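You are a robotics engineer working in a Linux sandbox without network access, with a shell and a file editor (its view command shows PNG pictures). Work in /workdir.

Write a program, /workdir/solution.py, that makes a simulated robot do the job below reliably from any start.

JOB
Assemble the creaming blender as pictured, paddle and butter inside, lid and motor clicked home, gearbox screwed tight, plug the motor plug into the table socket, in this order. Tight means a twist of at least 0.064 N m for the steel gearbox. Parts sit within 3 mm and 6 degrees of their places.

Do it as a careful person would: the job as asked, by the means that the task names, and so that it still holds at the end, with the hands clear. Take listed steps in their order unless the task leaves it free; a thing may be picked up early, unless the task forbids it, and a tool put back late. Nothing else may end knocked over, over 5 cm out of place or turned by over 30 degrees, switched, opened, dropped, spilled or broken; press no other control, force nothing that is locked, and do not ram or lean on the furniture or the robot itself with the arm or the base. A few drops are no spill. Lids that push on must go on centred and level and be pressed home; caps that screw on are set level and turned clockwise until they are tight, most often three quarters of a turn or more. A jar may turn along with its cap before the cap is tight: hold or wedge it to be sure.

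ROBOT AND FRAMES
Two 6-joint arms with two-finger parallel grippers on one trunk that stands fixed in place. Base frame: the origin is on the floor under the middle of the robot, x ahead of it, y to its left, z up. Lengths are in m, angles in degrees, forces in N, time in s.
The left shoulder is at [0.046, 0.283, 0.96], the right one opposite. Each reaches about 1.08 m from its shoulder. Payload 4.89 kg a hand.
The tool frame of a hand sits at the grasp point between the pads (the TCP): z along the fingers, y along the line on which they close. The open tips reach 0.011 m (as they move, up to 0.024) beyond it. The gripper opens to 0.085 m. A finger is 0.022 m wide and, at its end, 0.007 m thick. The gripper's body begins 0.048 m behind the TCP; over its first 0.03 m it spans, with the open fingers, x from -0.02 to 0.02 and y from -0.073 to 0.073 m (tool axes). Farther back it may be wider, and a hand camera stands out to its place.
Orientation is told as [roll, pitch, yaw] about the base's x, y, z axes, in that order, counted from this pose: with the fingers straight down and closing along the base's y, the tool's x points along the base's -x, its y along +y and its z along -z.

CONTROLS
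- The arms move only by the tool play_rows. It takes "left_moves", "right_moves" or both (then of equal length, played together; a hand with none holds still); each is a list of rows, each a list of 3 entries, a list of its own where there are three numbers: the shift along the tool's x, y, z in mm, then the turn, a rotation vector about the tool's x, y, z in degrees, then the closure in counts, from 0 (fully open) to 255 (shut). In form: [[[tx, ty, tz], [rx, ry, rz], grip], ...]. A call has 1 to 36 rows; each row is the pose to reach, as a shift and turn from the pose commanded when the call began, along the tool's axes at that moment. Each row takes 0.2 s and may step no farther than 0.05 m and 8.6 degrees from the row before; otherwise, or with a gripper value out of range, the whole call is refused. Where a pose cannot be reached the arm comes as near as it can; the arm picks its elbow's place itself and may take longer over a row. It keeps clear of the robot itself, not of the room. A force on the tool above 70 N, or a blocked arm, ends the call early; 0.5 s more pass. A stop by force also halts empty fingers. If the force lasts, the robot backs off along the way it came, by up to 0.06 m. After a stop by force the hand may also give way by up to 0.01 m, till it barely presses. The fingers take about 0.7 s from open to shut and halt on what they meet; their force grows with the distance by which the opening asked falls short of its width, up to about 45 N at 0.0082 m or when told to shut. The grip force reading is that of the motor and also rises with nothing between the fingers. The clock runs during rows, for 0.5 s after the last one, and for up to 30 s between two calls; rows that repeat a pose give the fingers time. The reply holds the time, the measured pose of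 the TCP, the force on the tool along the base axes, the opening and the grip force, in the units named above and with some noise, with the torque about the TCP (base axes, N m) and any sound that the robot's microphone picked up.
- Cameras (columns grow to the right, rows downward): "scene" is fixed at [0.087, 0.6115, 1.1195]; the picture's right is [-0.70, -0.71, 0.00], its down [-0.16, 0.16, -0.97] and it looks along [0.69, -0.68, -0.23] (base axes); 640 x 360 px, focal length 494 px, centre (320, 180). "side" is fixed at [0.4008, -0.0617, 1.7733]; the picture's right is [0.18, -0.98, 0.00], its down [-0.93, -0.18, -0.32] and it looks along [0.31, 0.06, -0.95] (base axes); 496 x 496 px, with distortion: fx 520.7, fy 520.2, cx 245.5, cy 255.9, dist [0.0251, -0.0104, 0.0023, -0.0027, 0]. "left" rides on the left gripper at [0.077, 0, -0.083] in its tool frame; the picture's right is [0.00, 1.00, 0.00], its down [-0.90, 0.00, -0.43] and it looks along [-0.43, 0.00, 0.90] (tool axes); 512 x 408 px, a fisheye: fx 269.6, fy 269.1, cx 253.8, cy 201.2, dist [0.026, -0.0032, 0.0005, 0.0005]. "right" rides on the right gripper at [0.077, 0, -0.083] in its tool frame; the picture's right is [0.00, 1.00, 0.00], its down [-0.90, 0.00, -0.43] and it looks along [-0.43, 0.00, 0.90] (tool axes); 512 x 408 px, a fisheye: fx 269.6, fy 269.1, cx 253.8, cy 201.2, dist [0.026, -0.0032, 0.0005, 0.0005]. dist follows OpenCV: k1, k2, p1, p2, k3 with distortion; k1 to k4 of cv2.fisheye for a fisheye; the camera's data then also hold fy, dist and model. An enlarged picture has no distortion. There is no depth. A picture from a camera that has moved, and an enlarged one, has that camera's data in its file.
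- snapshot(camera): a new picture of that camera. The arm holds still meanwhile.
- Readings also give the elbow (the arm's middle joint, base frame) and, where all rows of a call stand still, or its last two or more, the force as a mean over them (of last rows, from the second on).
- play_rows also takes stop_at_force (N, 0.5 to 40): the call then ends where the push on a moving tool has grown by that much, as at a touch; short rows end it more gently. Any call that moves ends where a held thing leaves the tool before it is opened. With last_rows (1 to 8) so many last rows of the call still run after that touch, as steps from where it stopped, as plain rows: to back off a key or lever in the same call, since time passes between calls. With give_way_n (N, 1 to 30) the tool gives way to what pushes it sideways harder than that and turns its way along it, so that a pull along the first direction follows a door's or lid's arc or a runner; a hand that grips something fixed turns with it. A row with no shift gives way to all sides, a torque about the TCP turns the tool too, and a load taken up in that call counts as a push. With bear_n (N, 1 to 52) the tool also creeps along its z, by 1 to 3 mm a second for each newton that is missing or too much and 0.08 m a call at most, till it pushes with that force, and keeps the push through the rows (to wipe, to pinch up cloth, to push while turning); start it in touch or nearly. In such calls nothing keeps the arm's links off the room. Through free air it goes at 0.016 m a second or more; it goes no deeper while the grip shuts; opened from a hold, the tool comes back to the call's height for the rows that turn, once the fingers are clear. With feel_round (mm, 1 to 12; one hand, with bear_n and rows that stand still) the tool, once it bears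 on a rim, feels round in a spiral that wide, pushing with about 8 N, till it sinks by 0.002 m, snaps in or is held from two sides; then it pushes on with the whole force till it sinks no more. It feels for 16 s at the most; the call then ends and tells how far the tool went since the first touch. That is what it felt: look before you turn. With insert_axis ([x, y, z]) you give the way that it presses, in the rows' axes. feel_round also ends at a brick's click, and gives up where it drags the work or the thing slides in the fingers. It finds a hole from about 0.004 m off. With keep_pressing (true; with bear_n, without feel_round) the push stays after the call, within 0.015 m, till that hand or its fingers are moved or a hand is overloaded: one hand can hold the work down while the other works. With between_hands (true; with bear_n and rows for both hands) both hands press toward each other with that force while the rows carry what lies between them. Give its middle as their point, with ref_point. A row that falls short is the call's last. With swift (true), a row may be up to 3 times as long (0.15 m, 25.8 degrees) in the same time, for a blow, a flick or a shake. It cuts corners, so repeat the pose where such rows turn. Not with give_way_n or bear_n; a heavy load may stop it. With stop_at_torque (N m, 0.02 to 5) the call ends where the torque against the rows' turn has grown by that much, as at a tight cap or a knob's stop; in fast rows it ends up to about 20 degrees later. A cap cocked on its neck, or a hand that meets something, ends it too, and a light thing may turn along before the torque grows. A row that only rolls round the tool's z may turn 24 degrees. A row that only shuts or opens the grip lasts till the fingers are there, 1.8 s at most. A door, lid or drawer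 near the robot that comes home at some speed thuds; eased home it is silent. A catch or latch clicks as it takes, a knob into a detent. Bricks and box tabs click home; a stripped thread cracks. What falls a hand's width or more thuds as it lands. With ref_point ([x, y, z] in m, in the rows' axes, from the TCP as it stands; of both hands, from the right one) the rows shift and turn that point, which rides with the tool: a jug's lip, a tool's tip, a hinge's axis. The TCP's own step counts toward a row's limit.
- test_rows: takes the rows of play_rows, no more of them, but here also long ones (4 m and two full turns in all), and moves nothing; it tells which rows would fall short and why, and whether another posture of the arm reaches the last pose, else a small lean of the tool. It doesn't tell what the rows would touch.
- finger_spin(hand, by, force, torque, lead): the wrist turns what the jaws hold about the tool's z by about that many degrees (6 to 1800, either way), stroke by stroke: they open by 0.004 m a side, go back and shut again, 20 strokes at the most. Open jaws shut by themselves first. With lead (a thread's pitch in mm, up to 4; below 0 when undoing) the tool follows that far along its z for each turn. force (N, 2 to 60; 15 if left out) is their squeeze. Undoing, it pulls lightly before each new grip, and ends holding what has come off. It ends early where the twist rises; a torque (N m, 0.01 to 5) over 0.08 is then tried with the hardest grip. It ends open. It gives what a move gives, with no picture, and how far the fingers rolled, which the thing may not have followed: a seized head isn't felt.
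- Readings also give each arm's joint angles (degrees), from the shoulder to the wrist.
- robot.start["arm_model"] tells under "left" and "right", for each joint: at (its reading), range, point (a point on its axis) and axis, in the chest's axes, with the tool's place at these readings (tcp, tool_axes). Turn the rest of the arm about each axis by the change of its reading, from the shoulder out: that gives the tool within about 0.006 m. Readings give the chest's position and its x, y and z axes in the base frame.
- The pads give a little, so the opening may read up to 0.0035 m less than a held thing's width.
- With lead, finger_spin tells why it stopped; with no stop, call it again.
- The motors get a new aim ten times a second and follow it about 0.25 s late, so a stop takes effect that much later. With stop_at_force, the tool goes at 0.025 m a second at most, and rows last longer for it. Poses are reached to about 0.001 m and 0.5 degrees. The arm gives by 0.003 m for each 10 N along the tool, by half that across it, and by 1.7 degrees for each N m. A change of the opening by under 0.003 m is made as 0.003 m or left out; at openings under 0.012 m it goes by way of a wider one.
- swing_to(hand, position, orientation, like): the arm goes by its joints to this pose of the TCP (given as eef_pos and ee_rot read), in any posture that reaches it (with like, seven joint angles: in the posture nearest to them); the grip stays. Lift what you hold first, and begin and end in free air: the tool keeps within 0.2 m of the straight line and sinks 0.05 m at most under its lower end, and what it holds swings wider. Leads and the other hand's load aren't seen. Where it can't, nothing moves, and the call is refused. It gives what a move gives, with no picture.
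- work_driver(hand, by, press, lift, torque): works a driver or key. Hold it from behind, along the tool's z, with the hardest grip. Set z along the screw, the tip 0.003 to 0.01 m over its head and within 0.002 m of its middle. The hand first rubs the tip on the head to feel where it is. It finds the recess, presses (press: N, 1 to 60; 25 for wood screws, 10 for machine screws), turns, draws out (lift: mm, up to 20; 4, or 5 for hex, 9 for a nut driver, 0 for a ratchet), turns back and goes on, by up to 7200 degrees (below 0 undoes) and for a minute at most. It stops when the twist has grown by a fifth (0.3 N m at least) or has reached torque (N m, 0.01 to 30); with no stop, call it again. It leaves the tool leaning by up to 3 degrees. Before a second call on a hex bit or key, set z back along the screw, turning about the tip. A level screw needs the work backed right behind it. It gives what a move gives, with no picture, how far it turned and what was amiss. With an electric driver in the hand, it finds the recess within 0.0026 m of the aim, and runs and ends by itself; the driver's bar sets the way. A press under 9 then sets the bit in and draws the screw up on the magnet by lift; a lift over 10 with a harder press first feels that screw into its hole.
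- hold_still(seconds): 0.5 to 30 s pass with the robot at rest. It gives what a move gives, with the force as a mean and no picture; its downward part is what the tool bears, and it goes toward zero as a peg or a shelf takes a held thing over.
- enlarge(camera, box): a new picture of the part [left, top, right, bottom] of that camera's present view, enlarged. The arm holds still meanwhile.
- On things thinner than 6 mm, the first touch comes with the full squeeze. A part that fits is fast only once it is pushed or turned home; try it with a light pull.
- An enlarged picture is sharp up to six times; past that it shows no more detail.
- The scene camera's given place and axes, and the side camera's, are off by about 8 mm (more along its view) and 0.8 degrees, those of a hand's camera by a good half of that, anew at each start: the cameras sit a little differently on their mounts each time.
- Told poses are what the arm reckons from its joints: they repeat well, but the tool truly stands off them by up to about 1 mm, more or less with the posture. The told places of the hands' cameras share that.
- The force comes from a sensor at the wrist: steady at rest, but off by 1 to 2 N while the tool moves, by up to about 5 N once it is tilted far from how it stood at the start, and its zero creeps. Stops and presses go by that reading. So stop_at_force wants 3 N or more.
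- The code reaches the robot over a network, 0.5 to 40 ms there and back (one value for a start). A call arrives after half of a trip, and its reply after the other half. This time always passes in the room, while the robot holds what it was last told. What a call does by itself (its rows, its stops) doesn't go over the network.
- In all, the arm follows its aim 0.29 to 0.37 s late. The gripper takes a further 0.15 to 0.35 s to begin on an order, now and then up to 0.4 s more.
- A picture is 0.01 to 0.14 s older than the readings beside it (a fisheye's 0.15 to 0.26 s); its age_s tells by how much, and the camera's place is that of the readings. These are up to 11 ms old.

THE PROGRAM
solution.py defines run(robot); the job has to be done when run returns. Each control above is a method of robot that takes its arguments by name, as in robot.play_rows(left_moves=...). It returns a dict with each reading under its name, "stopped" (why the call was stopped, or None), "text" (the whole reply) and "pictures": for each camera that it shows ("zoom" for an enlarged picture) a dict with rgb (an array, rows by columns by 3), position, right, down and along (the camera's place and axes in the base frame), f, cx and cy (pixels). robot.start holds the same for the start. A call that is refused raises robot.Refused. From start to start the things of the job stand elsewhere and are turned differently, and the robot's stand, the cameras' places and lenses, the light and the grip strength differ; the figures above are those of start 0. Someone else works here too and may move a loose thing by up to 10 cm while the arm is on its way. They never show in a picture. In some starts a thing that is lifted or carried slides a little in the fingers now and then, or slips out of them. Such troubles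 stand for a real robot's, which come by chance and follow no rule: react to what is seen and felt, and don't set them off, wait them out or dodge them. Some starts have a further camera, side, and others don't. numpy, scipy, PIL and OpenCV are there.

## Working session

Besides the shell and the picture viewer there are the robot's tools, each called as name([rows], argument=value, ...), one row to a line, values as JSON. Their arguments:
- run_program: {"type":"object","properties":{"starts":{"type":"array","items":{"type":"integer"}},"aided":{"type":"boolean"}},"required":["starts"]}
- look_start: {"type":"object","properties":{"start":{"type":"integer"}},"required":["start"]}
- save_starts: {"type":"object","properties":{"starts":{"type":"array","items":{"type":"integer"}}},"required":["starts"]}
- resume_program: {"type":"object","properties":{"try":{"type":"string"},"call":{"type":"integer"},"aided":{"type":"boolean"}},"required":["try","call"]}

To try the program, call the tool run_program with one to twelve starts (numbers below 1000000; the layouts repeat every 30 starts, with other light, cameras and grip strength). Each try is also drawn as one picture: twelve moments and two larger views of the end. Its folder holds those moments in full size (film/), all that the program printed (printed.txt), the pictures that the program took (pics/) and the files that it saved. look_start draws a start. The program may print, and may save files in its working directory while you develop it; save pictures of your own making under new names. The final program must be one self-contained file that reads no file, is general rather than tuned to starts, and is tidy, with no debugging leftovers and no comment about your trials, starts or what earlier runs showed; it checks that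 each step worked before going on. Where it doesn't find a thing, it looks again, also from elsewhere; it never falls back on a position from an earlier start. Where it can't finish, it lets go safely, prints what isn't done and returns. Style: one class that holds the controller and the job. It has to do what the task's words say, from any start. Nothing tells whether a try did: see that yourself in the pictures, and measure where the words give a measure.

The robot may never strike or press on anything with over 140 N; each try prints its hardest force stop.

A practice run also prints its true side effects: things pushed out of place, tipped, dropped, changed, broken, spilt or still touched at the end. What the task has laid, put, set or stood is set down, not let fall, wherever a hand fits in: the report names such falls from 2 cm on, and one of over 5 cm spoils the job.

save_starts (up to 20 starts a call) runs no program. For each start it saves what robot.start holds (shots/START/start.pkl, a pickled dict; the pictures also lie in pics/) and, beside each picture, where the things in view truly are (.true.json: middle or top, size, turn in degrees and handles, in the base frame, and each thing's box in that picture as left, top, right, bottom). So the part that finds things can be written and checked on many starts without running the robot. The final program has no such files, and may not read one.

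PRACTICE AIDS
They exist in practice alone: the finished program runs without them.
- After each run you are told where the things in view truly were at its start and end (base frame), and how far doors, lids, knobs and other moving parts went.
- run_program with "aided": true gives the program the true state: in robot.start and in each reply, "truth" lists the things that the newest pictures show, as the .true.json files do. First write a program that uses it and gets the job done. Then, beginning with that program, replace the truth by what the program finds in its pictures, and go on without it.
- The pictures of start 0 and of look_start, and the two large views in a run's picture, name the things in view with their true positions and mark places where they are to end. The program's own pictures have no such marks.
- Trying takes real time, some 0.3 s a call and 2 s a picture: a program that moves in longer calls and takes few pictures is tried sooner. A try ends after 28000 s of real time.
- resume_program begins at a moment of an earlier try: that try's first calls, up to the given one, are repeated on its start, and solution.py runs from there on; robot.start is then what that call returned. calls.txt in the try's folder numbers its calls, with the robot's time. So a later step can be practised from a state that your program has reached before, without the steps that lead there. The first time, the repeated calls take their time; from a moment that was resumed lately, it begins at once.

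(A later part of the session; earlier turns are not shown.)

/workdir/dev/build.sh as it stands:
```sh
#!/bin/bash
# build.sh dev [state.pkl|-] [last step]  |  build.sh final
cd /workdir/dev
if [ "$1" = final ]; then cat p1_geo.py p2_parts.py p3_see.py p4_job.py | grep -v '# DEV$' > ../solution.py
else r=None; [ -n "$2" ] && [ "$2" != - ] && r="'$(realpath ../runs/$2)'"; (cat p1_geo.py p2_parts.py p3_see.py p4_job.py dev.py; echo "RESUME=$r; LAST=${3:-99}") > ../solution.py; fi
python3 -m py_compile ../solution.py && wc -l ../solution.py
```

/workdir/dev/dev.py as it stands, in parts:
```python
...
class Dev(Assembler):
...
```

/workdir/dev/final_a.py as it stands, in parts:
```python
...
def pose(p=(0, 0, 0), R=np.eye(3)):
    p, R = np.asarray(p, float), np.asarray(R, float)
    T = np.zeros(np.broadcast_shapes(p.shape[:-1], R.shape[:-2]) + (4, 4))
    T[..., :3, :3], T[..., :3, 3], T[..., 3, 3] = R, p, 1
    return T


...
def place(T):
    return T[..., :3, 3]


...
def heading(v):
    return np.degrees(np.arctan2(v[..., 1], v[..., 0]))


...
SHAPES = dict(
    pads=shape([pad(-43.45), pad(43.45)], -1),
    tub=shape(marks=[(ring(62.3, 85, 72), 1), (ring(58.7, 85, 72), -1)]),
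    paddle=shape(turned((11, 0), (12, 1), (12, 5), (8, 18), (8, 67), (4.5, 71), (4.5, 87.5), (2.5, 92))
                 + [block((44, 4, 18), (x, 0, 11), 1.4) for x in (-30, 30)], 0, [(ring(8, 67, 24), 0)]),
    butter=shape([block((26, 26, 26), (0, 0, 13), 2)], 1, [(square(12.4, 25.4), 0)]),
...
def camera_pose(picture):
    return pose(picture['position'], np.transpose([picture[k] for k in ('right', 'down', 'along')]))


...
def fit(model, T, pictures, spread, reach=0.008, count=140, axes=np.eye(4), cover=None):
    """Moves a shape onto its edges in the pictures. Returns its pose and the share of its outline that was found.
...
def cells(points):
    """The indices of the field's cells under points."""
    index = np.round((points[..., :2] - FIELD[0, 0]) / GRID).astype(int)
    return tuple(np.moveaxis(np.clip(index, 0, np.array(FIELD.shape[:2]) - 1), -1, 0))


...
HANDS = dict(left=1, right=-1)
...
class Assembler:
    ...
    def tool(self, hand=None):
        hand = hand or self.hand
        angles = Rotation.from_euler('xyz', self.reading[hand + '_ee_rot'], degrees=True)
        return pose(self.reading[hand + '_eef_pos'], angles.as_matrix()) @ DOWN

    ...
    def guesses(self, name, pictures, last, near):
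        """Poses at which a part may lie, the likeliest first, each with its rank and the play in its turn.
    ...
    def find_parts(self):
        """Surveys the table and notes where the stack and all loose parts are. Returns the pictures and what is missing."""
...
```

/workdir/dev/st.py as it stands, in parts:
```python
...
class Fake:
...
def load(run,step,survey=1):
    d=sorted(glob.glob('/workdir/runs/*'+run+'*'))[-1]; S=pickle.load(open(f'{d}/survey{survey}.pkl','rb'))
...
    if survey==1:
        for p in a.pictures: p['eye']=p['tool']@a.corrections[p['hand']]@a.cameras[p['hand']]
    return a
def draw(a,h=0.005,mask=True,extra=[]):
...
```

run_program(starts=[97,98,99,101,102,103,92,95,114])

```text
start 97: the program ran to its end; ended at 346 s after 173 calls; force stops 0; side effects: none; picture: runs/026_start97/film.png
truly, at the start (base frame, m): round creaming tub middle [0.81, 0.02, 0.782], turned -90.0 degrees; creaming paddle middle [0.815, 0.241, 0.786], turned 100.0 degrees; butter cube middle [0.713, 0.237, 0.757], turned -64.0 degrees; butter cube middle [0.733, 0.186, 0.757], turned -73.0 degrees; creaming tub lid middle [0.926, 0.223, 0.757], turned -86.0 degrees; steel gearbox middle [0.936, 0.065, 0.763], turned 146.0 degrees; blender motor middle [0.683, 0.018, 0.765], turned 40.0 degrees; motor plug middle [0.697, -0.18, 0.749], turned -90.0 degrees; table socket middle [0.846, -0.245, 0.784], turned -90.0 degrees; brownie middle [0.73, 0.38, 0.752], turned -96.0 degrees; butter plate middle [0.723, 0.211, 0.744], turned -69.0 degrees; pink cake box right inner wall middle [0.733, 0.474, 0.741], turned to 0.0 degrees (shut 90.0, open 0.0); pink cake box right wall top middle [0.733, 0.505, 0.741], turned to -0.0 degrees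 (shut 90.0, open 0.0); pink cake box right outer wall middle [0.733, 0.537, 0.741], turned to -0.0 degrees (shut 90.0, open 0.0); pink cake box right front ear middle [0.661, 0.551, 0.741], turned to -0.0 degrees (shut 90.0, open 0.0); motor cord middle [0.798, -0.229, 0.75]
truly, at the end (base frame, m): round creaming tub middle [0.811, 0.02, 0.782], turned -95.0 degrees; creaming paddle middle [0.811, 0.02, 0.792], turned 76.0 degrees; butter cube middle [0.838, 0.013, 0.759], turned -14.0 degrees; butter cube middle [0.786, 0.028, 0.759], turned 74.0 degrees; creaming tub lid middle [0.811, 0.02, 0.832], turned -109.0 degrees; steel gearbox middle [0.811, 0.02, 0.852], turned 14.0 degrees; blender motor middle [0.811, 0.02, 0.954], turned 149.0 degrees; motor plug middle [0.827, -0.245, 0.784], turned -90.0 degrees; table socket middle [0.846, -0.245, 0.784], turned -90.0 degrees; pink cake box right front ear middle [0.661, 0.551, 0.741], turned to -0.0 degrees (shut 90.0, open 0.0); brownie middle [0.73, 0.38, 0.752], turned -96.0 degrees; pink cake box right inner wall middle [0.733, 0.474, 0.741], turned to 0.0 degrees (shut 90.0, open 0.0); pink cake box right wall top middle [0.733, 0.505, 0.741], turned to -0.0 degrees (shut 90.0, open 0.0); pink cake box right outer wall middle [0.733, 0.537, 0.741], turned to -0.0 degrees (shut 90.0, open 0.0)
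truly, parts that move: pink cake box right inner wall turns from 90 (shut) to 0 (open) degrees: 0 at the start, 0 to 0 on the way, 0 at the end; pink cake box right wall top turns from 90 (shut) to 0 (open) degrees: -0 at the start, -0 to -0 on the way, -0 at the end; pink cake box right outer wall turns from 90 (shut) to 0 (open) degrees: -0 at the start, -0 to -0 on the way, -0 at the end; pink cake box right front ear turns from 90 (shut) to 0 (open) degrees: -0 at the start, -0 to -0 on the way, -0 at the end; pink cake box right back ear turns from 90 (shut) to 0 (open) degrees: 0 at the start, 0 to 0 on the way, 0 at the end; pink cake box right lid wing turns from 90 (shut) to 0 (open) degrees: 0 at the start, 0 to 0 on the way, 0 at the end
The blender is assembled and plugged in.

start 98: the program crashed; ended at 279 s after 151 calls; force stops 0; side effects: none; picture: runs/026_start98/film.png
truly, at the start (base frame, m): round creaming tub middle [0.881, 0.01, 0.782], turned 10.0 degrees; creaming paddle middle [0.776, 0.263, 0.786], turned -57.0 degrees; butter cube middle [0.663, 0.235, 0.757], turned -75.0 degrees; butter cube middle [0.673, 0.182, 0.757], turned -84.0 degrees; creaming tub lid middle [0.923, 0.225, 0.757], turned 159.0 degrees; steel gearbox middle [0.686, -0.106, 0.763], turned 86.0 degrees; blender motor middle [0.711, 0.089, 0.766], turned 56.0 degrees; motor plug middle [0.697, -0.18, 0.749], turned -90.0 degrees; table socket middle [0.846, -0.245, 0.784], turned -90.0 degrees; butter plate middle [0.668, 0.209, 0.744], turned -80.0 degrees; brownie middle [0.73, 0.38, 0.752], turned -96.0 degrees; pink cake box right inner wall middle [0.733, 0.474, 0.741], turned to 0.0 degrees (shut 90.0, open 0.0); pink cake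 box right wall top middle [0.733, 0.505, 0.741], turned to -0.0 degrees (shut 90.0, open 0.0); pink cake box right front ear middle [0.661, 0.551, 0.741], turned to -0.0 degrees (shut 90.0, open 0.0); pink cake box right outer wall middle [0.733, 0.537, 0.741], turned to -0.0 degrees (shut 90.0, open 0.0)
truly, at the end (base frame, m): round creaming tub middle [0.876, 0.057, 0.782], turned 20.0 degrees; creaming paddle middle [0.876, 0.057, 0.792], turned -22.0 degrees; butter cube middle [0.865, 0.032, 0.759], turned -113.0 degrees; butter cube middle [0.886, 0.082, 0.759], turned 68.0 degrees; creaming tub lid middle [0.876, 0.057, 0.832], turned 148.0 degrees; steel gearbox middle [0.876, 0.057, 0.855], turned 106.0 degrees; blender motor middle [0.711, 0.089, 0.766], turned 56.0 degrees; motor plug middle [0.697, -0.18, 0.749], turned -90.0 degrees; table socket middle [0.846, -0.245, 0.784], turned -90.0 degrees; pink cake box right front ear middle [0.661, 0.551, 0.741], turned to -0.0 degrees (shut 90.0, open 0.0); brownie middle [0.73, 0.38, 0.752], turned -96.0 degrees; pink cake box right inner wall middle [0.733, 0.474, 0.741], turned to 0.0 degrees (shut 90.0, open 0.0); pink cake box right wall top middle [0.733, 0.505, 0.741], turned to -0.0 degrees (shut 90.0, open 0.0); pink cake box right outer wall middle [0.733, 0.537, 0.741], turned to -0.0 degrees (shut 90.0, open 0.0); butter plate middle [0.668, 0.209, 0.744], turned -80.0 degrees
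truly, parts that move: pink cake box right inner wall turns from 90 (shut) to 0 (open) degrees: 0 at the start, 0 to 0 on the way, 0 at the end; pink cake box right wall top turns from 90 (shut) to 0 (open) degrees: -0 at the start, -0 to -0 on the way, -0 at the end; pink cake box right front ear turns from 90 (shut) to 0 (open) degrees: -0 at the start, -0 to -0 on the way, -0 at the end; pink cake box right outer wall turns from 90 (shut) to 0 (open) degrees: -0 at the start, -0 to -0 on the way, -0 at the end; pink cake box right back ear turns from 90 (shut) to 0 (open) degrees: 0 at the start, 0 to 0 on the way, 0 at the end; pink cake box right lid wing turns from 90 (shut) to 0 (open) degrees: 0 at the start, 0 to 0 on the way, 0 at the end
Could not screw the gearbox tight: there is no room to turn the gearbox.
Traceback (most recent call last):
  File "solution.py", line 1568, in run
    Assembler(robot).do_job()
    ~~~~~~~~~~~~~~~~~~~~~~~^^
  File "solution.py", line 1544, in do_job
    while steps and self.attempt(*steps[0]):
                    ~~~~~~~~~~~~^^^^^^^^^^^
  File "solution.py", line 1559, in attempt
    self.recover()
    ~~~~~~~~~~~~^^
  File "solution.py", line 1535, in recover
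    self.find_parts()
    ~~~~~~~~~~~~~~~^^
  File "solution.py", line 1015, in find_parts
    missing = [name for name in sought if not self.detect(name, pictures, before.get(name)) and name != 'holder']
                                              ~~~~~~~~~~~^^^^^^^^^^^^^^^^^^^^^^^^^^^^^^^^^^
  File "solution.py", line 996, in detect
    for rank, guess, play in self.guesses(name, pictures, last, near):
                             ~~~~~~~~~~~~^^^^^^^^^^^^^^^^^^^^^^^^^^^^
  File "solution.py", line 981, in guesses
    found += [(0, self.at['socket'] @ pose(-out * X) @ PLUGGED, 0) for out in (3 * MM, 12 * MM)]
                  ~~~~~~~^^^^^^^^^^
KeyError: 'socket'

start 99: the program ran to its end; ended at 455 s after 223 calls; force stops 0; side effects: none; picture: runs/026_start99/film.png
truly, at the start (base frame, m): round creaming tub middle [0.79, 0.077, 0.782], turned -90.0 degrees; creaming paddle middle [0.939, 0.069, 0.786], turned -106.0 degrees; butter cube middle [0.666, 0.146, 0.757], turned -89.0 degrees; butter cube middle [0.662, 0.093, 0.757], turned -98.0 degrees; creaming tub lid middle [0.925, 0.242, 0.757], turned -93.0 degrees; steel gearbox middle [0.805, -0.085, 0.763], turned -107.0 degrees; blender motor middle [0.678, -0.126, 0.766], turned -37.0 degrees; motor plug middle [0.705, -0.277, 0.749], turned -88.0 degrees; table socket middle [0.846, -0.245, 0.784], turned -90.0 degrees; brownie middle [0.73, 0.38, 0.752], turned -96.0 degrees; pink cake box right inner wall middle [0.733, 0.474, 0.741], turned to 0.0 degrees (shut 90.0, open 0.0); pink cake box right wall top middle [0.733, 0.505, 0.741], turned to -0.0 degrees (shut 90.0, open 0.0); pink cake box right outer wall middle [0.733, 0.537, 0.741], turned to -0.0 degrees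 (shut 90.0, open 0.0); pink cake box right front ear middle [0.661, 0.551, 0.741], turned to -0.0 degrees (shut 90.0, open 0.0); butter plate middle [0.664, 0.119, 0.744], turned -94.0 degrees; pink cake box right back ear middle [0.804, 0.551, 0.741], turned to 0.0 degrees (shut 90.0, open 0.0)
truly, at the end (base frame, m): round creaming tub middle [0.791, 0.076, 0.782], turned -92.0 degrees; creaming paddle middle [0.791, 0.076, 0.792], turned -112.0 degrees; butter cube middle [0.765, 0.086, 0.759], turned 67.0 degrees; butter cube middle [0.816, 0.066, 0.759], turned -22.0 degrees; creaming tub lid middle [0.791, 0.076, 0.832], turned -112.0 degrees; steel gearbox middle [0.791, 0.076, 0.852], turned 91.0 degrees; blender motor middle [0.791, 0.076, 0.954], turned 157.0 degrees; motor plug middle [0.827, -0.245, 0.784], turned -90.0 degrees; table socket middle [0.846, -0.245, 0.784], turned -90.0 degrees; pink cake box right front ear middle [0.661, 0.551, 0.741], turned to -0.0 degrees (shut 90.0, open 0.0); brownie middle [0.73, 0.38, 0.752], turned -96.0 degrees; pink cake box right inner wall middle [0.733, 0.474, 0.741], turned to 0.0 degrees (shut 90.0, open 0.0); pink cake box right wall top middle [0.733, 0.505, 0.741], turned to -0.0 degrees (shut 90.0, open 0.0); pink cake box right outer wall middle [0.733, 0.537, 0.741], turned to -0.0 degrees (shut 90.0, open 0.0)
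truly, parts that move: pink cake box right inner wall turns from 90 (shut) to 0 (open) degrees: 0 at the start, 0 to 0 on the way, 0 at the end; pink cake box right wall top turns from 90 (shut) to 0 (open) degrees: -0 at the start, -0 to -0 on the way, -0 at the end; pink cake box right outer wall turns from 90 (shut) to 0 (open) degrees: -0 at the start, -0 to -0 on the way, -0 at the end; pink cake box right front ear turns from 90 (shut) to 0 (open) degrees: -0 at the start, -0 to -0 on the way, -0 at the end; pink cake box right back ear turns from 90 (shut) to 0 (open) degrees: 0 at the start, 0 to 0 on the way, 0 at the end; pink cake box right lid wing turns from 90 (shut) to 0 (open) degrees: 0 at the start, 0 to 0 on the way, 0 at the end
The blender is assembled and plugged in.

start 101: the program ran to its end; ended at 330 s after 180 calls; force stops 0; side effects: none; picture: runs/026_start101/film.png
truly, at the start (base frame, m): round creaming tub middle [0.836, 0.123, 0.782], turned -180.0 degrees; creaming paddle middle [0.89, 0.44, 0.786], turned -178.0 degrees; butter cube middle [0.707, 0.245, 0.757], turned -85.0 degrees; butter cube middle [0.707, 0.191, 0.757], turned -94.0 degrees; creaming tub lid middle [0.939, 0.272, 0.757], turned -88.0 degrees; steel gearbox middle [0.719, 0.102, 0.763], turned -50.0 degrees; blender motor middle [0.936, -0.048, 0.838], turned -83.0 degrees; motor plug middle [0.731, -0.123, 0.749], turned -83.0 degrees; table socket middle [0.846, -0.145, 0.784], turned -90.0 degrees; butter plate middle [0.707, 0.218, 0.744], turned -90.0 degrees; brownie middle [0.73, 0.48, 0.752], turned -96.0 degrees; pink cake box right inner wall middle [0.733, 0.574, 0.741], turned to 0.0 degrees (shut 90.0, open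 0.0)
truly, at the end (base frame, m): round creaming tub middle [0.839, 0.121, 0.782], turned 175.0 degrees; creaming paddle middle [0.839, 0.121, 0.792], turned 155.0 degrees; butter cube middle [0.827, 0.097, 0.759], turned -114.0 degrees; butter cube middle [0.85, 0.146, 0.759], turned 66.0 degrees; creaming tub lid middle [0.839, 0.121, 0.832], turned -104.0 degrees; steel gearbox middle [0.839, 0.121, 0.852], turned 123.0 degrees; blender motor middle [0.839, 0.121, 0.954], turned -72.0 degrees; motor plug middle [0.827, -0.145, 0.784], turned -90.0 degrees; table socket middle [0.846, -0.145, 0.784], turned -90.0 degrees; brownie middle [0.73, 0.48, 0.752], turned -96.0 degrees
truly, parts that move: pink cake box right inner wall turns from 90 (shut) to 0 (open) degrees: 0 at the start, 0 to 0 on the way, 0 at the end; pink cake box right lid wing turns from 90 (shut) to 0 (open) degrees: 0 at the start, 0 to 0 on the way, 0 at the end; pink cake box right back ear turns from 90 (shut) to 0 (open) degrees: 0 at the start, 0 to 0 on the way, 0 at the end; pink cake box right wall top turns from 90 (shut) to 0 (open) degrees: -0 at the start, -0 to -0 on the way, -0 at the end; pink cake box right outer wall turns from 90 (shut) to 0 (open) degrees: -0 at the start, -0 to -0 on the way, -0 at the end; pink cake box right front ear turns from 90 (shut) to 0 (open) degrees: -0 at the start, -0 to -0 on the way, -0 at the end
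The blender is assembled and plugged in.

start 102: the program ran to its end; ended at 351 s after 182 calls; force stops 0; side effects: none; picture: runs/026_start102/film.png
truly, at the start (base frame, m): round creaming tub middle [0.719, -0.042, 0.782], turned 139.0 degrees; creaming paddle middle [0.776, 0.203, 0.786], turned -83.0 degrees; butter cube middle [0.654, 0.231, 0.757], turned -90.0 degrees; butter cube middle [0.65, 0.177, 0.757], turned -99.0 degrees; creaming tub lid middle [0.905, 0.21, 0.757], turned -163.0 degrees; steel gearbox middle [0.924, 0.05, 0.763], turned 19.0 degrees; blender motor middle [0.897, -0.098, 0.838], turned -82.0 degrees; motor plug middle [0.693, -0.176, 0.749], turned -82.0 degrees; table socket middle [0.846, -0.245, 0.784], turned -90.0 degrees; butter plate middle [0.652, 0.204, 0.744], turned -95.0 degrees; motor cord middle [0.833, -0.23, 0.785]; brownie middle [0.73, 0.38, 0.752], turned -96.0 degrees
truly, at the end (base frame, m): round creaming tub middle [0.722, -0.041, 0.782], turned 137.0 degrees; creaming paddle middle [0.722, -0.04, 0.792], turned -102.0 degrees; butter cube middle [0.695, -0.035, 0.759], turned 79.0 degrees; butter cube middle [0.75, -0.046, 0.759], turned 169.0 degrees; creaming tub lid middle [0.722, -0.041, 0.832], turned 173.0 degrees; steel gearbox middle [0.722, -0.041, 0.852], turned -176.0 degrees; blender motor middle [0.722, -0.041, 0.954], turned -52.0 degrees; motor plug middle [0.827, -0.245, 0.784], turned -90.0 degrees; table socket middle [0.846, -0.245, 0.784], turned -90.0 degrees; pink cake box right front ear middle [0.661, 0.551, 0.741], turned to -0.0 degrees (shut 90.0, open 0.0); brownie middle [0.73, 0.38, 0.752], turned -96.0 degrees; pink cake box right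 inner wall middle [0.733, 0.474, 0.741], turned to 0.0 degrees (shut 90.0, open 0.0); pink cake box right wall top middle [0.733, 0.505, 0.741], turned to -0.0 degrees (shut 90.0, open 0.0); butter plate middle [0.652, 0.204, 0.744], turned -95.0 degrees; pink cake box right outer wall middle [0.733, 0.537, 0.741], turned to -0.0 degrees (shut 90.0, open 0.0)
truly, parts that move: pink cake box right inner wall turns from 90 (shut) to 0 (open) degrees: 0 at the start, 0 to 0 on the way, 0 at the end; pink cake box right wall top turns from 90 (shut) to 0 (open) degrees: -0 at the start, -0 to -0 on the way, -0 at the end; pink cake box right outer wall turns from 90 (shut) to 0 (open) degrees: -0 at the start, -0 to -0 on the way, -0 at the end; pink cake box right front ear turns from 90 (shut) to 0 (open) degrees: -0 at the start, -0 to -0 on the way, -0 at the end; pink cake box right back ear turns from 90 (shut) to 0 (open) degrees: 0 at the start, 0 to 0 on the way, 0 at the end; pink cake box right lid wing turns from 90 (shut) to 0 (open) degrees: 0 at the start, 0 to 0 on the way, 0 at the end
The blender is assembled and plugged in.

start 103: the program crashed; ended at 23 s after 19 calls; force stops 0; side effects: none; picture: runs/026_start103/film.png
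truly, at the start (base frame, m): round creaming tub middle [0.897, 0.017, 0.782], turned 7.0 degrees; creaming paddle middle [0.656, -0.008, 0.786], turned 28.0 degrees; butter cube middle [0.674, 0.158, 0.757], turned -107.0 degrees; butter cube middle [0.654, 0.108, 0.757], turned -116.0 degrees; creaming tub lid middle [0.834, 0.227, 0.757], turned 46.0 degrees; steel gearbox middle [0.73, -0.099, 0.763], turned -159.0 degrees; blender motor middle [0.85, -0.132, 0.838], turned -98.0 degrees; motor plug middle [0.632, -0.152, 0.749], turned -98.0 degrees; table socket middle [0.846, -0.245, 0.784], turned -90.0 degrees; butter plate middle [0.664, 0.133, 0.744], turned -112.0 degrees; motor cord middle [0.8, -0.217, 0.785]; brownie middle [0.73, 0.38, 0.752], turned -96.0 degrees
truly, at the end (base frame, m): round creaming tub middle [0.897, 0.017, 0.782], turned 7.0 degrees; creaming paddle middle [0.656, -0.008, 0.786], turned 28.0 degrees; butter cube middle [0.674, 0.158, 0.757], turned -107.0 degrees; butter cube middle [0.654, 0.108, 0.757], turned -116.0 degrees; creaming tub lid middle [0.834, 0.227, 0.757], turned 46.0 degrees; steel gearbox middle [0.73, -0.099, 0.763], turned -159.0 degrees; blender motor middle [0.85, -0.132, 0.838], turned -98.0 degrees; motor plug middle [0.632, -0.152, 0.749], turned -98.0 degrees; table socket middle [0.846, -0.245, 0.784], turned -90.0 degrees; pink cake box right front ear middle [0.661, 0.551, 0.741], turned to -0.0 degrees (shut 90.0, open 0.0); brownie middle [0.73, 0.38, 0.752], turned -96.0 degrees; pink cake box right inner wall middle [0.733, 0.474, 0.741], turned to 0.0 degrees (shut 90.0, open 0.0); pink cake box right wall top middle [0.733, 0.505, 0.741], turned to -0.0 degrees (shut 90.0, open 0.0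); pink cake box right outer wall middle [0.733, 0.537, 0.741], turned to -0.0 degrees (shut 90.0, open 0.0)
truly, parts that move: pink cake box right inner wall turns from 90 (shut) to 0 (open) degrees: 0 at the start, 0 to 0 on the way, 0 at the end; pink cake box right wall top turns from 90 (shut) to 0 (open) degrees: -0 at the start, -0 to -0 on the way, -0 at the end; pink cake box right outer wall turns from 90 (shut) to 0 (open) degrees: -0 at the start, -0 to -0 on the way, -0 at the end; pink cake box right front ear turns from 90 (shut) to 0 (open) degrees: -0 at the start, -0 to -0 on the way, -0 at the end
Could not find the parts: not found: socket.
Traceback (most recent call last):
  File "solution.py", line 1568, in run
    Assembler(robot).do_job()
    ~~~~~~~~~~~~~~~~~~~~~~~^^
  File "solution.py", line 1544, in do_job
    while steps and self.attempt(*steps[0]):
                    ~~~~~~~~~~~~^^^^^^^^^^^
  File "solution.py", line 1559, in attempt
    self.recover()
    ~~~~~~~~~~~~^^
  File "solution.py", line 1535, in recover
    self.find_parts()
    ~~~~~~~~~~~~~~~^^
  File "solution.py", line 1008, in find_parts
    pictures = self.survey()
  File "solution.py", line 907, in survey
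    obstacles = self.obstacles(cord=True)
  File "solution.py", line 804, in obstacles
    foot = place(self.at['socket']) + 0.07 * unit(top - place(self.at['socket'])) * [1, 1, 0]
                 ~~~~~~~^^^^^^^^^^
KeyError: 'socket'

start 92: the program ran to its end; ended at 347 s after 183 calls; force stops 0; side effects: none; picture: runs/026_start92/film.png
truly, at the start (base frame, m): round creaming tub middle [0.743, 0.064, 0.782], turned 134.0 degrees; creaming paddle middle [1.045, 0.181, 0.786], turned 171.0 degrees; butter cube middle [0.86, 0.298, 0.757], turned -121.0 degrees; butter cube middle [0.828, 0.254, 0.757], turned -130.0 degrees; creaming tub lid middle [0.934, 0.011, 0.757], turned -17.0 degrees; steel gearbox middle [0.661, 0.142, 0.763], turned 137.0 degrees; blender motor middle [0.733, 0.25, 0.766], turned 12.0 degrees; motor plug middle [0.578, 0.016, 0.749], turned -135.0 degrees; table socket middle [0.637, -0.135, 0.784], turned -135.0 degrees; motor holder middle [0.764, -0.099, 0.75], turned -135.0 degrees; motor cord middle [0.597, 0.117, 0.737]; butter plate middle [0.844, 0.276, 0.744], turned -126.0 degrees
truly, at the end (base frame, m): round creaming tub middle [0.744, 0.06, 0.782], turned 129.0 degrees; creaming paddle middle [0.744, 0.06, 0.792], turned 149.0 degrees; butter cube middle [0.73, 0.037, 0.759], turned 150.0 degrees; butter cube middle [0.758, 0.083, 0.759], turned -120.0 degrees; creaming tub lid middle [0.744, 0.06, 0.832], turned -23.0 degrees; steel gearbox middle [0.744, 0.06, 0.852], turned -49.0 degrees; blender motor middle [0.744, 0.06, 0.954], turned -163.0 degrees; motor plug middle [0.624, -0.122, 0.784], turned -135.0 degrees; table socket middle [0.637, -0.135, 0.784], turned -135.0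 degrees
truly, parts that move: pink cake box right inner wall turns from 90 (shut) to 0 (open) degrees: 0 at the start, 0 to 0 on the way, 0 at the end; pink cake box right wall top turns from 90 (shut) to 0 (open) degrees: -0 at the start, -0 to -0 on the way, -0 at the end; pink cake box right lid wing turns from 90 (shut) to 0 (open) degrees: 0 at the start, 0 to 0 on the way, 0 at the end; pink cake box right back ear turns from 90 (shut) to 0 (open) degrees: 0 at the start, 0 to 0 on the way, 0 at the end; pink cake box right outer wall turns from 90 (shut) to 0 (open) degrees: -0 at the start, -0 to -0 on the way, -0 at the end; pink cake box right front ear turns from 90 (shut) to 0 (open) degrees: -0 at the start, -0 to -0 on the way, -0 at the end
The blender is assembled and plugged in.

start 95: the program ran to its end; ended at 440 s after 225 calls; force stops 0; side effects: none; picture: runs/026_start95/film.png
truly, at the start (base frame, m): round creaming tub middle [0.925, 0.031, 0.782], turned 84.0 degrees; creaming paddle middle [0.643, -0.031, 0.786], turned 83.0 degrees; butter cube middle [0.72, 0.236, 0.757], turned -80.0 degrees; butter cube middle [0.725, 0.182, 0.757], turned -89.0 degrees; creaming tub lid middle [0.856, 0.231, 0.757], turned -85.0 degrees; steel gearbox middle [0.745, -0.105, 0.763], turned 42.0 degrees; blender motor middle [0.73, 0.07, 0.766], turned 148.0 degrees; motor plug middle [0.662, -0.172, 0.749], turned -96.0 degrees; table socket middle [0.846, -0.245, 0.784], turned -90.0 degrees; butter plate middle [0.722, 0.209, 0.744], turned -85.0 degrees; brownie middle [0.73, 0.38, 0.752], turned -96.0 degrees; pink cake box right inner wall middle [0.733, 0.474, 0.741], turned to 0.0 degrees (shut 90.0, open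 0.0); pink cake box right wall top middle [0.733, 0.505, 0.741], turned to -0.0 degrees (shut 90.0, open 0.0); motor cord middle [0.755, -0.168, 0.749]; pink cake box right front ear middle [0.661, 0.551, 0.741], turned to -0.0 degrees (shut 90.0, open 0.0); pink cake box right outer wall middle [0.733, 0.537, 0.741], turned to -0.0 degrees (shut 90.0, open 0.0)
truly, at the end (base frame, m): round creaming tub middle [0.829, -0.023, 0.782], turned 103.0 degrees; creaming paddle middle [0.829, -0.023, 0.792], turned 140.0 degrees; butter cube middle [0.812, -0.043, 0.759], turned -130.0 degrees; butter cube middle [0.848, -0.001, 0.759], turned -39.0 degrees; creaming tub lid middle [0.829, -0.023, 0.832], turned -108.0 degrees; steel gearbox middle [0.829, -0.023, 0.852], turned -171.0 degrees; blender motor middle [0.829, -0.023, 0.954], turned 152.0 degrees; motor plug middle [0.827, -0.245, 0.784], turned -90.0 degrees; table socket middle [0.846, -0.245, 0.784], turned -90.0 degrees; pink cake box right front ear middle [0.661, 0.551, 0.741], turned to -0.0 degrees (shut 90.0, open 0.0); brownie middle [0.73, 0.38, 0.752], turned -96.0 degrees; pink cake box right inner wall middle [0.733, 0.474, 0.741], turned to 0.0 degrees (shut 90.0, open 0.0); pink cake box right wall top middle [0.733, 0.505, 0.741], turned to -0.0 degrees (shut 90.0, open 0.0); pink cake box right outer wall middle [0.733, 0.537, 0.741], turned to -0.0 degrees (shut 90.0, open 0.0)
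truly, parts that move: pink cake box right inner wall turns from 90 (shut) to 0 (open) degrees: 0 at the start, 0 to 0 on the way, 0 at the end; pink cake box right wall top turns from 90 (shut) to 0 (open) degrees: -0 at the start, -0 to -0 on the way, -0 at the end; pink cake box right front ear turns from 90 (shut) to 0 (open) degrees: -0 at the start, -0 to -0 on the way, -0 at the end; pink cake box right outer wall turns from 90 (shut) to 0 (open) degrees: -0 at the start, -0 to -0 on the way, -0 at the end; pink cake box right back ear turns from 90 (shut) to 0 (open) degrees: 0 at the start, 0 to 0 on the way, 0 at the end; pink cake box right lid wing turns from 90 (shut) to 0 (open) degrees: 0 at the start, 0 to 0 on the way, 0 at the end
Could not add the second butter cube: the butter 2 lies askew in the fingers.
The blender is assembled and plugged in.

start 114: the program crashed; ended at 381 s after 172 calls; force stops 0; side effects: none; picture: runs/026_start114/film.png
truly, at the start (base frame, m): round creaming tub middle [0.801, 0.055, 0.782], turned 54.0 degrees; creaming paddle middle [0.963, 0.211, 0.786], turned 65.0 degrees; butter cube middle [0.897, 0.312, 0.757], turned -108.0 degrees; butter cube middle [0.876, 0.262, 0.757], turned -117.0 degrees; creaming tub lid middle [1.004, 0.083, 0.757], turned 139.0 degrees; steel gearbox middle [0.687, -0.019, 0.763], turned -114.0 degrees; blender motor middle [0.883, -0.115, 0.766], turned 96.0 degrees; motor plug middle [0.579, 0.014, 0.749], turned -134.0 degrees; table socket middle [0.637, -0.135, 0.784], turned -135.0 degrees; motor cord middle [0.691, -0.123, 0.752]; butter plate middle [0.886, 0.287, 0.744], turned -113.0 degrees
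truly, at the end (base frame, m): round creaming tub middle [0.802, 0.054, 0.782], turned 53.0 degrees; creaming paddle middle [0.802, 0.054, 0.792], turned 50.0 degrees; butter cube middle [0.653, 0.104, 0.753], turned 30.0 degrees; butter cube middle [0.822, 0.035, 0.759], turned 140.0 degrees; creaming tub lid middle [1.004, 0.083, 0.757], turned 139.0 degrees; steel gearbox middle [0.687, -0.019, 0.763], turned -114.0 degrees; blender motor middle [0.883, -0.115, 0.766], turned 96.0 degrees; motor plug middle [0.579, 0.014, 0.749], turned -134.0 degrees; table socket middle [0.637, -0.135, 0.784], turned -135.0 degrees
truly, parts that move: pink cake box right inner wall turns from 90 (shut) to 0 (open) degrees: 0 at the start, 0 to 0 on the way, 0 at the end; pink cake box right wall top turns from 90 (shut) to 0 (open) degrees: -0 at the start, -0 to -0 on the way, -0 at the end; pink cake box right outer wall turns from 90 (shut) to 0 (open) degrees: -0 at the start, -0 to -0 on the way, -0 at the end; pink cake box right back ear turns from 90 (shut) to 0 (open) degrees: 0 at the start, 0 to 0 on the way, 0 at the end; pink cake box right lid wing turns from 90 (shut) to 0 (open) degrees: 0 at the start, 0 to 0 on the way, 0 at the end; pink cake box right front ear turns from 90 (shut) to 0 (open) degrees: -0 at the start, -0 to -0 on the way, -0 at the end
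Could not find the parts: not found: butter 2.
Could not add the second butter cube: the butter 2 lies askew in the fingers.
Could not add the second butter cube: the butter 2 lies askew in the fingers.
Traceback (most recent call last):
  File "solution.py", line 1568, in run
    Assembler(robot).do_job()
    ~~~~~~~~~~~~~~~~~~~~~~~^^
  File "solution.py", line 1544, in do_job
    while steps and self.attempt(*steps[0]):
                    ~~~~~~~~~~~~^^^^^^^^^^^
  File "solution.py", line 1559, in attempt
    self.recover()
    ~~~~~~~~~~~~^^
  File "solution.py", line 1535, in recover
    self.find_parts()
    ~~~~~~~~~~~~~~~^^
  File "solution.py", line 1015, in find_parts
    missing = [name for name in sought if not self.detect(name, pictures, before.get(name)) and name != 'holder']
                                              ~~~~~~~~~~~^^^^^^^^^^^^^^^^^^^^^^^^^^^^^^^^^^
  File "solution.py", line 996, in detect
    for rank, guess, play in self.guesses(name, pictures, last, near):
                             ~~~~~~~~~~~~^^^^^^^^^^^^^^^^^^^^^^^^^^^^
  File "solution.py", line 981, in guesses
    found += [(0, self.at['socket'] @ pose(-out * X) @ PLUGGED, 0) for out in (3 * MM, 12 * MM)]
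                  ~~~~~~~^^^^^^^^^^
KeyError: 'socket'
```

```bash
cd /workdir; ls runs/026_start103 runs/026_start103/pics | head -60; cat runs/026_start103/calls.txt | cut -c1-150; cat dev/st.py dev/m.py dev/lk.py dev/x.sh dev/sub.py; cat runs/026_start103/pics/$(ls runs/026_start103/pics | grep json | sed -n 6p)
```

```text
runs/026_start103:
calls.txt
film
film.png
pics
printed.txt
solution.py

runs/026_start103/pics:
000_left.json
000_left.png
000_right.json
000_right.png
000_scene.json
000_scene.png
000_side.json
000_side.png
002_left.json
002_left.png
003_right.json
003_right.png
005_left.json
005_left.png
006_right.json
006_right.png
009_left.json
009_left.png
010_right.json
010_right.png
012_left.json
012_left.png
013_right.json
013_right.png
016_left.json
016_left.png
017_right.json
017_right.png
019_left.json
019_left.png
020_right.json
020_right.png
1 2.1 s play_rows
2 2.1 s snapshot
3 2.2 s snapshot
4 4.0 s play_rows
5 4.1 s snapshot
6 4.1 s snapshot
7 7.0 s play_rows
8 7.0 s snapshot
9 7.0 s snapshot
10 11.5 s play_rows
11 11.5 s snapshot
12 11.6 s snapshot
13 14.1 s play_rows
14 14.1 s snapshot
15 14.1 s snapshot
16 17.0 s play_rows
17 17.0 s snapshot
18 17.1 s snapshot
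19 22.5 s play_rows
# st.py: helpers to load a saved state offline
import sys,glob; exec(open('/workdir/solution.py').read())
class Fake:
    Refused=ValueError
def load(run,step,survey=1):
    d=sorted(glob.glob('/workdir/runs/*'+run+'*'))[-1]; S=pickle.load(open(f'{d}/survey{survey}.pkl','rb'))
    r=Fake(); r.start=S['start']; a=Dev.__new__(Dev); a.file=sys.stdout; a.looks=[]; a.robot=r; a.reading=dict(r.start); a.clicked=False; a.gone={}
    a.__dict__.update(pickle.load(open(f'{d}/state{step}.pkl','rb'))); a.pictures=S['pictures']; a.load_first(f'{d}/x')
    if survey==1:
        for p in a.pictures: p['eye']=p['tool']@a.corrections[p['hand']]@a.cameras[p['hand']]
    return a
def draw(a,h=0.005,mask=True,extra=[]):
    t=level(a.pictures,a.table+h); im=np.clip(np.nan_to_num(np.exp(t))*120,0,255).astype(np.uint8)[...,::-1].copy()
    if mask: im[a.bare]=(im[a.bare]*0.6+[0,60,0]).astype(np.uint8)
    im=cv2.resize(im,None,fx=2,fy=2)
    for P,c in [(a.walls,(0,0,255))]+[(apply(T,SKINS[kind(n)])[::9],(255,0,0)) for n,T in a.at.items() if mask]+[(e,(255,0,255)) for e in extra]:
        if len(P):
            i,j=cells(P); im[2*i,2*j]=c
    return np.ascontiguousarray(im[::-1,::-1])
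import sys,glob,cv2,numpy as np
# montage: m.py rundir pattern cols size
d=sys.argv[1]; 
if d=='last': d=sorted(glob.glob('/workdir/runs/*'))[-1]
elif not d.startswith('/'): d=glob.glob('/workdir/runs/'+d+'*')[0]
fs=sorted(sum([glob.glob(d+'/pics/'+p+'.png') for p in sys.argv[2].split(',')],[])); fs=[f for f in fs if '/000_' not in f]
cols=int(sys.argv[3]); w=int(sys.argv[4]); hh=int(sys.argv[5]) if len(sys.argv)>5 else w*4//5
if len(sys.argv)>6: fs=eval('fs['+sys.argv[6]+']')
ims=[]
for f in fs:
    im=cv2.imread(f); s=min(w/im.shape[1],hh/im.shape[0]); im=cv2.resize(im,None,fx=s,fy=s,interpolation=cv2.INTER_AREA)
    o=np.zeros((hh,w,3),np.uint8); o[:im.shape[0],:im.shape[1]]=im[:hh,:w]; cv2.putText(o,f.split('/')[-1][:-4],(3,14),0,0.5,(0,255,0),1); ims.append(o)
while len(ims)%cols: ims.append(ims[0]*0)
cv2.imwrite('/tmp/a.png',np.vstack([np.hstack(ims[i:i+cols]) for i in range(0,len(ims),cols)])); print(len(fs))
# lk.py RUN call[,call..] : draws looks with outlines
import sys,glob; exec(open('/workdir/solution.py').read())
out=[]
for run,calls in zip(sys.argv[1::2],sys.argv[2::2]):
    L=pickle.load(open(sorted(glob.glob('/workdir/runs/*'+run+'*'))[-1]+'/looks.pkl','rb'))
    for c in calls.split(','):
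        ls=[l for l in L if l['call']==int(c)]; pic=ls[0]['pic']; S=400/max(pic['rgb'].shape[:2])
        im=cv2.resize(pic['rgb'][...,::-1],None,fx=S,fy=S,interpolation=cv2.INTER_AREA); im=np.ascontiguousarray(np.clip(255*(im/255.)**0.8,0,255).astype(np.uint8))
        for l in ls:
            for T,col in((l['old'],(255,0,0)),(l['T'],(0,0,255))):
                p=outline(SHAPES[kind(l['name'])],T,place(pic['eye']),70)[0]; p=p[in_view(pic,p,l['cover'])]
                for u in project(pic,p): cv2.circle(im,tuple(np.round((u+.5)*S-.5).astype(int)),1,col,-1) if col[2] else cv2.circle(im,tuple(np.round((u+.5)*S-.5).astype(int)),0,col,-1)
        o=np.zeros((400,400,3),np.uint8); o[:im.shape[0],:im.shape[1]]=im; cv2.putText(o,f'{run[-3:]} #{c}',(4,16),0,.5,(0,255,0),1); out.append(o)
n=min(4,len(out)); out+=[out[0]*0]*(-len(out)%n)
cv2.imwrite('/tmp/a.png',np.vstack([np.hstack(out[i:i+n]) for i in range(0,len(out),n)]))
#!/bin/bash
# x.sh RUN/stateN.pkl < body : experiment with Dev object d
cd /workdir; dev/build.sh dev $1 > /dev/null
( echo "def run(robot):"; echo "    d=Dev(robot,RESUME)"; echo "    def truth(*k):"; echo "        d.call('snapshot',camera='scene'); a=list(d.reading['truth']); d.call('snapshot',camera=d.hand); return {KEY[t['name']]:t for t in a+d.reading['truth'] if KEY.get(t['name']) in k}"; echo "    try:"; sed 's/^/        /'; echo "    finally: pickle.dump(d.looks,open('looks.pkl','wb'))" ) >> solution.py; python3 -m py_compile solution.py
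p1,p2,p3,p4=['/workdir/dev/'+f for f in('p1_geo.py','p2_parts.py','p3_see.py','p4_job.py')]
def sub(f,a,b):
    s=open(f).read(); assert s.count(a)==1,(s.count(a),a); open(f,'w').write(s.replace(a,b))
def method(name,new,f=p4):
    """replace a whole method (or add text instead of it)"""
    import re
    s=open(f).read(); ind='    ' if f==p4 else ''
    m=re.search(r'^%sdef %s\(.*?(?=^%s(def |# ----)|^\S|\Z)'%(ind,name,ind),s,re.S|re.M) if ind else re.search(r'^def %s\(.*?\n\n\n|^def %s\(.*\Z'%(name,name),s,re.S|re.M)
    assert m,name
    open(f,'w').write(s[:m.start()]+(new.strip('\n')+('\n\n' if ind else '\n\n\n') if new.strip() else '')+s[m.end():])
{"position": [0.5951, -0.1994, 1.0916], "right": [0.0023, 1.0, -0.0006], "down": [0.637, -0.001, 0.7709], "along": [0.7709, -0.0021, -0.637], "f": 269.6, "cx": 253.8, "cy": 201.2, "fy": 269.1, "dist": [0.026, -0.0032, 0.0005, 0.0005], "model": "fisheye", "age_s": 0.198}
```

```bash
cd /workdir; dev/build.sh dev; cat > dev/rp.py <<'E'
# rp.py: offline replay of the surveys of any run from its pics
exec(open('/workdir/dev/st.py').read())
import json
def pic(f):
    p=json.load(open(f[:-4]+'.json')); p['rgb']=cv2.imread(f)[...,::-1].copy(); return p
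def surveys(run):
    d=sorted(glob.glob('/workdir/runs/*'+run))[-1]; fs=[f for f in sorted(glob.glob(d+'/pics/*.png')) if '/000_' not in f and f.endswith(('left.png','right.png'))]
    out=[[]]; last=0
    for f in fs:
        n=int(os.path.basename(f).split('_')[0])
        if n-last>4 and out[-1]: out.append([])
        out[-1].append(f); last=n
    return d,[s for s in out if len(s)>=5]
def fresh(run):
    d,ss=surveys(run); start=pickle.load(open('/workdir/shots/%d/start.pkl'%(int(d.split('start')[-1])%30),'rb'))
    r=Fake(); r.start=start; cwd=os.getcwd(); os.chdir('/tmp'); a=Dev(r); os.chdir(cwd); a.file=sys.stdout
    a.lenses={h:pic(f'{d}/pics/000_{h}.png') for h in HANDS}; a.ss=ss; a.k=0
    def survey():
        ps=[]
        for f in ss[a.k]:
            p=pic(f); h='left' if 'left' in os.path.basename(f) else 'right'; tool=camera_pose(p)@np.linalg.inv(a.cameras[h])
            ps.append(dict(p,hand=h,tool=tool,eye=tool@a.corrections.get(h,pose())@a.cameras[h]))
        a.k+=1; a.pictures=ps; return ps
    a.survey=survey
    return a
E
cat > /tmp/t.py <<'E'
exec(open('/workdir/dev/rp.py').read())
a=fresh('026_start103'); print([len(s) for s in a.ss])
print(a.find_parts()[1]); cv2.imwrite('/tmp/a.png',np.hstack([draw(a),draw(a,0.085,False)]))
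print(a.extent[cells(np.array([0.846+0.02,-0.245]))])
for r,g,p in a.guesses('socket',a.pictures,None,False)[:8]: print(place(g),heading(g[:3,0]))
for yaw in (0,):
    T,q=fit(SHAPES['socket'],pose([0.835,-0.245,a.table]),a.pictures,(4,4,1.5,0,0,8),count=60); print(place(T),q)
E
python3 /tmp/t.py
```

```text
1643 ../solution.py
[12]
#0 0s detect tub 4 [0.43 0.1  0.09 0.09] 0 0
#0 0s detect socket 20 [0.31 0.17 0.14 0.12] 0 0
#0 0s detect holder 20 [0.35 0.25 0.24 0.24] 2 0
#0 0s detect lid 8 [0.43 0.15 0.14 0.13] 0 0
#0 0s detect gearbox 18 [0.49 0.36 0.3  0.29] 0 0
#0 0s detect motor 6 [0.51 0.14 0.13 0.12] 0 0
#0 0s detect plug 4 [0.51 0.4  0.21 0.2 ] 0 0
#0 0s detect paddle 16 [0.45 0.24 0.23 0.22] 4 0
#0 0s detect butter 1 1 [0.56] 0 0
#0 0s detect butter 2 1 [0.55] 0 0
['socket']
True
[ 0.834  -0.244   0.7378] -0.2564102564100778
[ 0.846  -0.356   0.7378] -89.99999999999999
[ 0.614  -0.3     0.7378] 2.3076923076924913
[ 1.112  -0.194   0.7378] -84.87179487179488
[ 1.084  -0.198   0.7378] -79.74358974358972
[ 1.046  -0.158   0.7378] 61.28205128205159
[ 1.046  -0.12    0.7378] -61.794871794871746
[ 0.818  -0.244   0.7378] -0.2564102564100778
[ 0.8347 -0.2446  0.7377] 0.3083495633714184
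```

View /tmp/a.png

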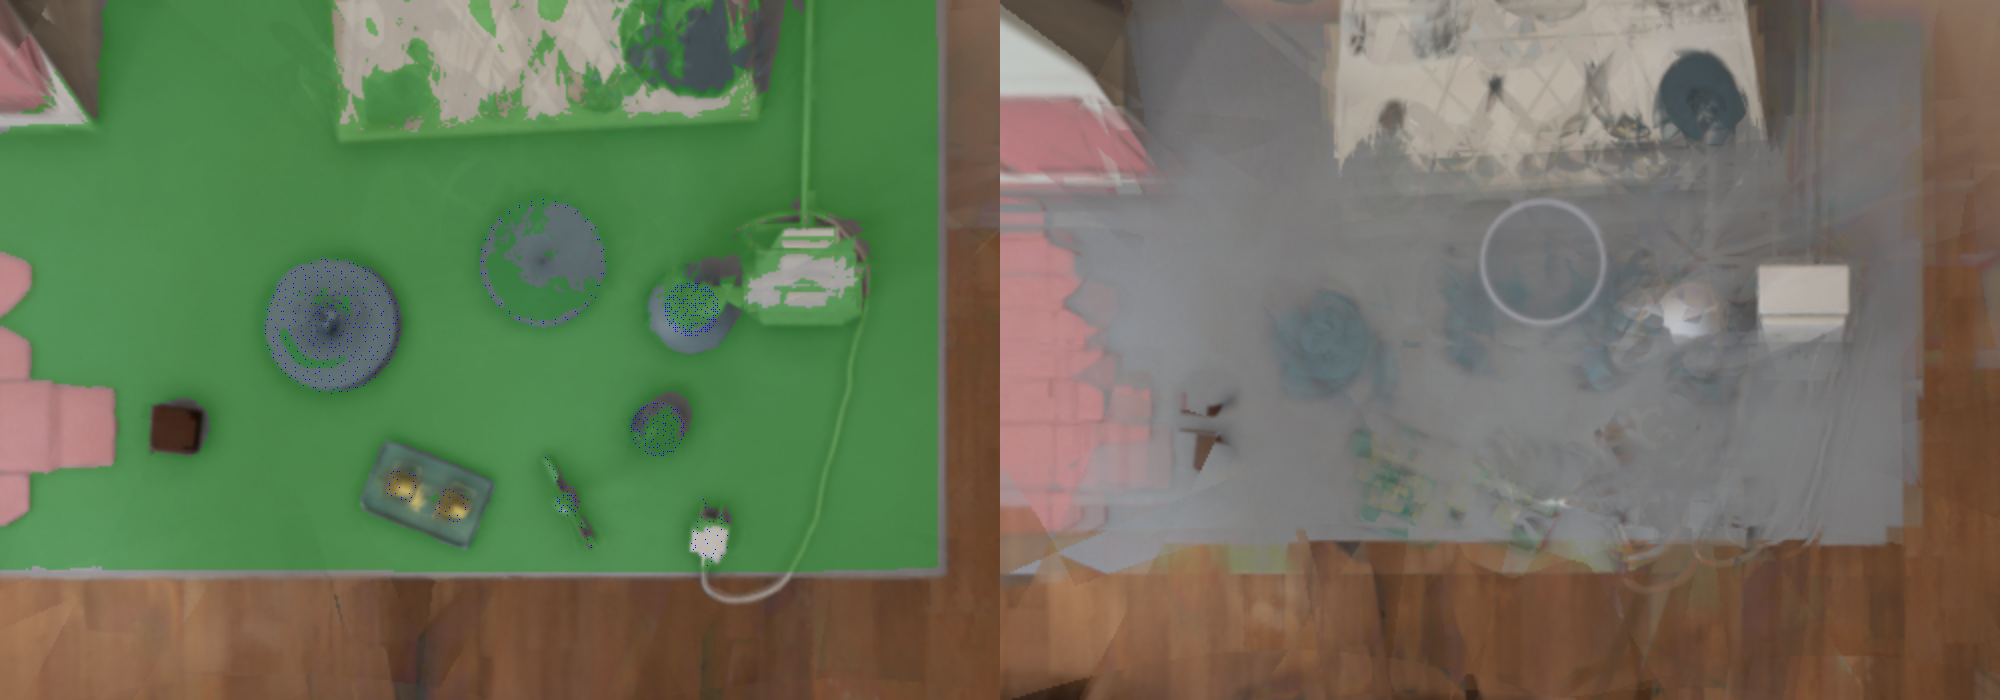

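```bash
cd /workdir; python3 dev/m.py 026_start103 '*left,*right' 4 400; cp /tmp/a.png /tmp/b.png
```

```text
12
```

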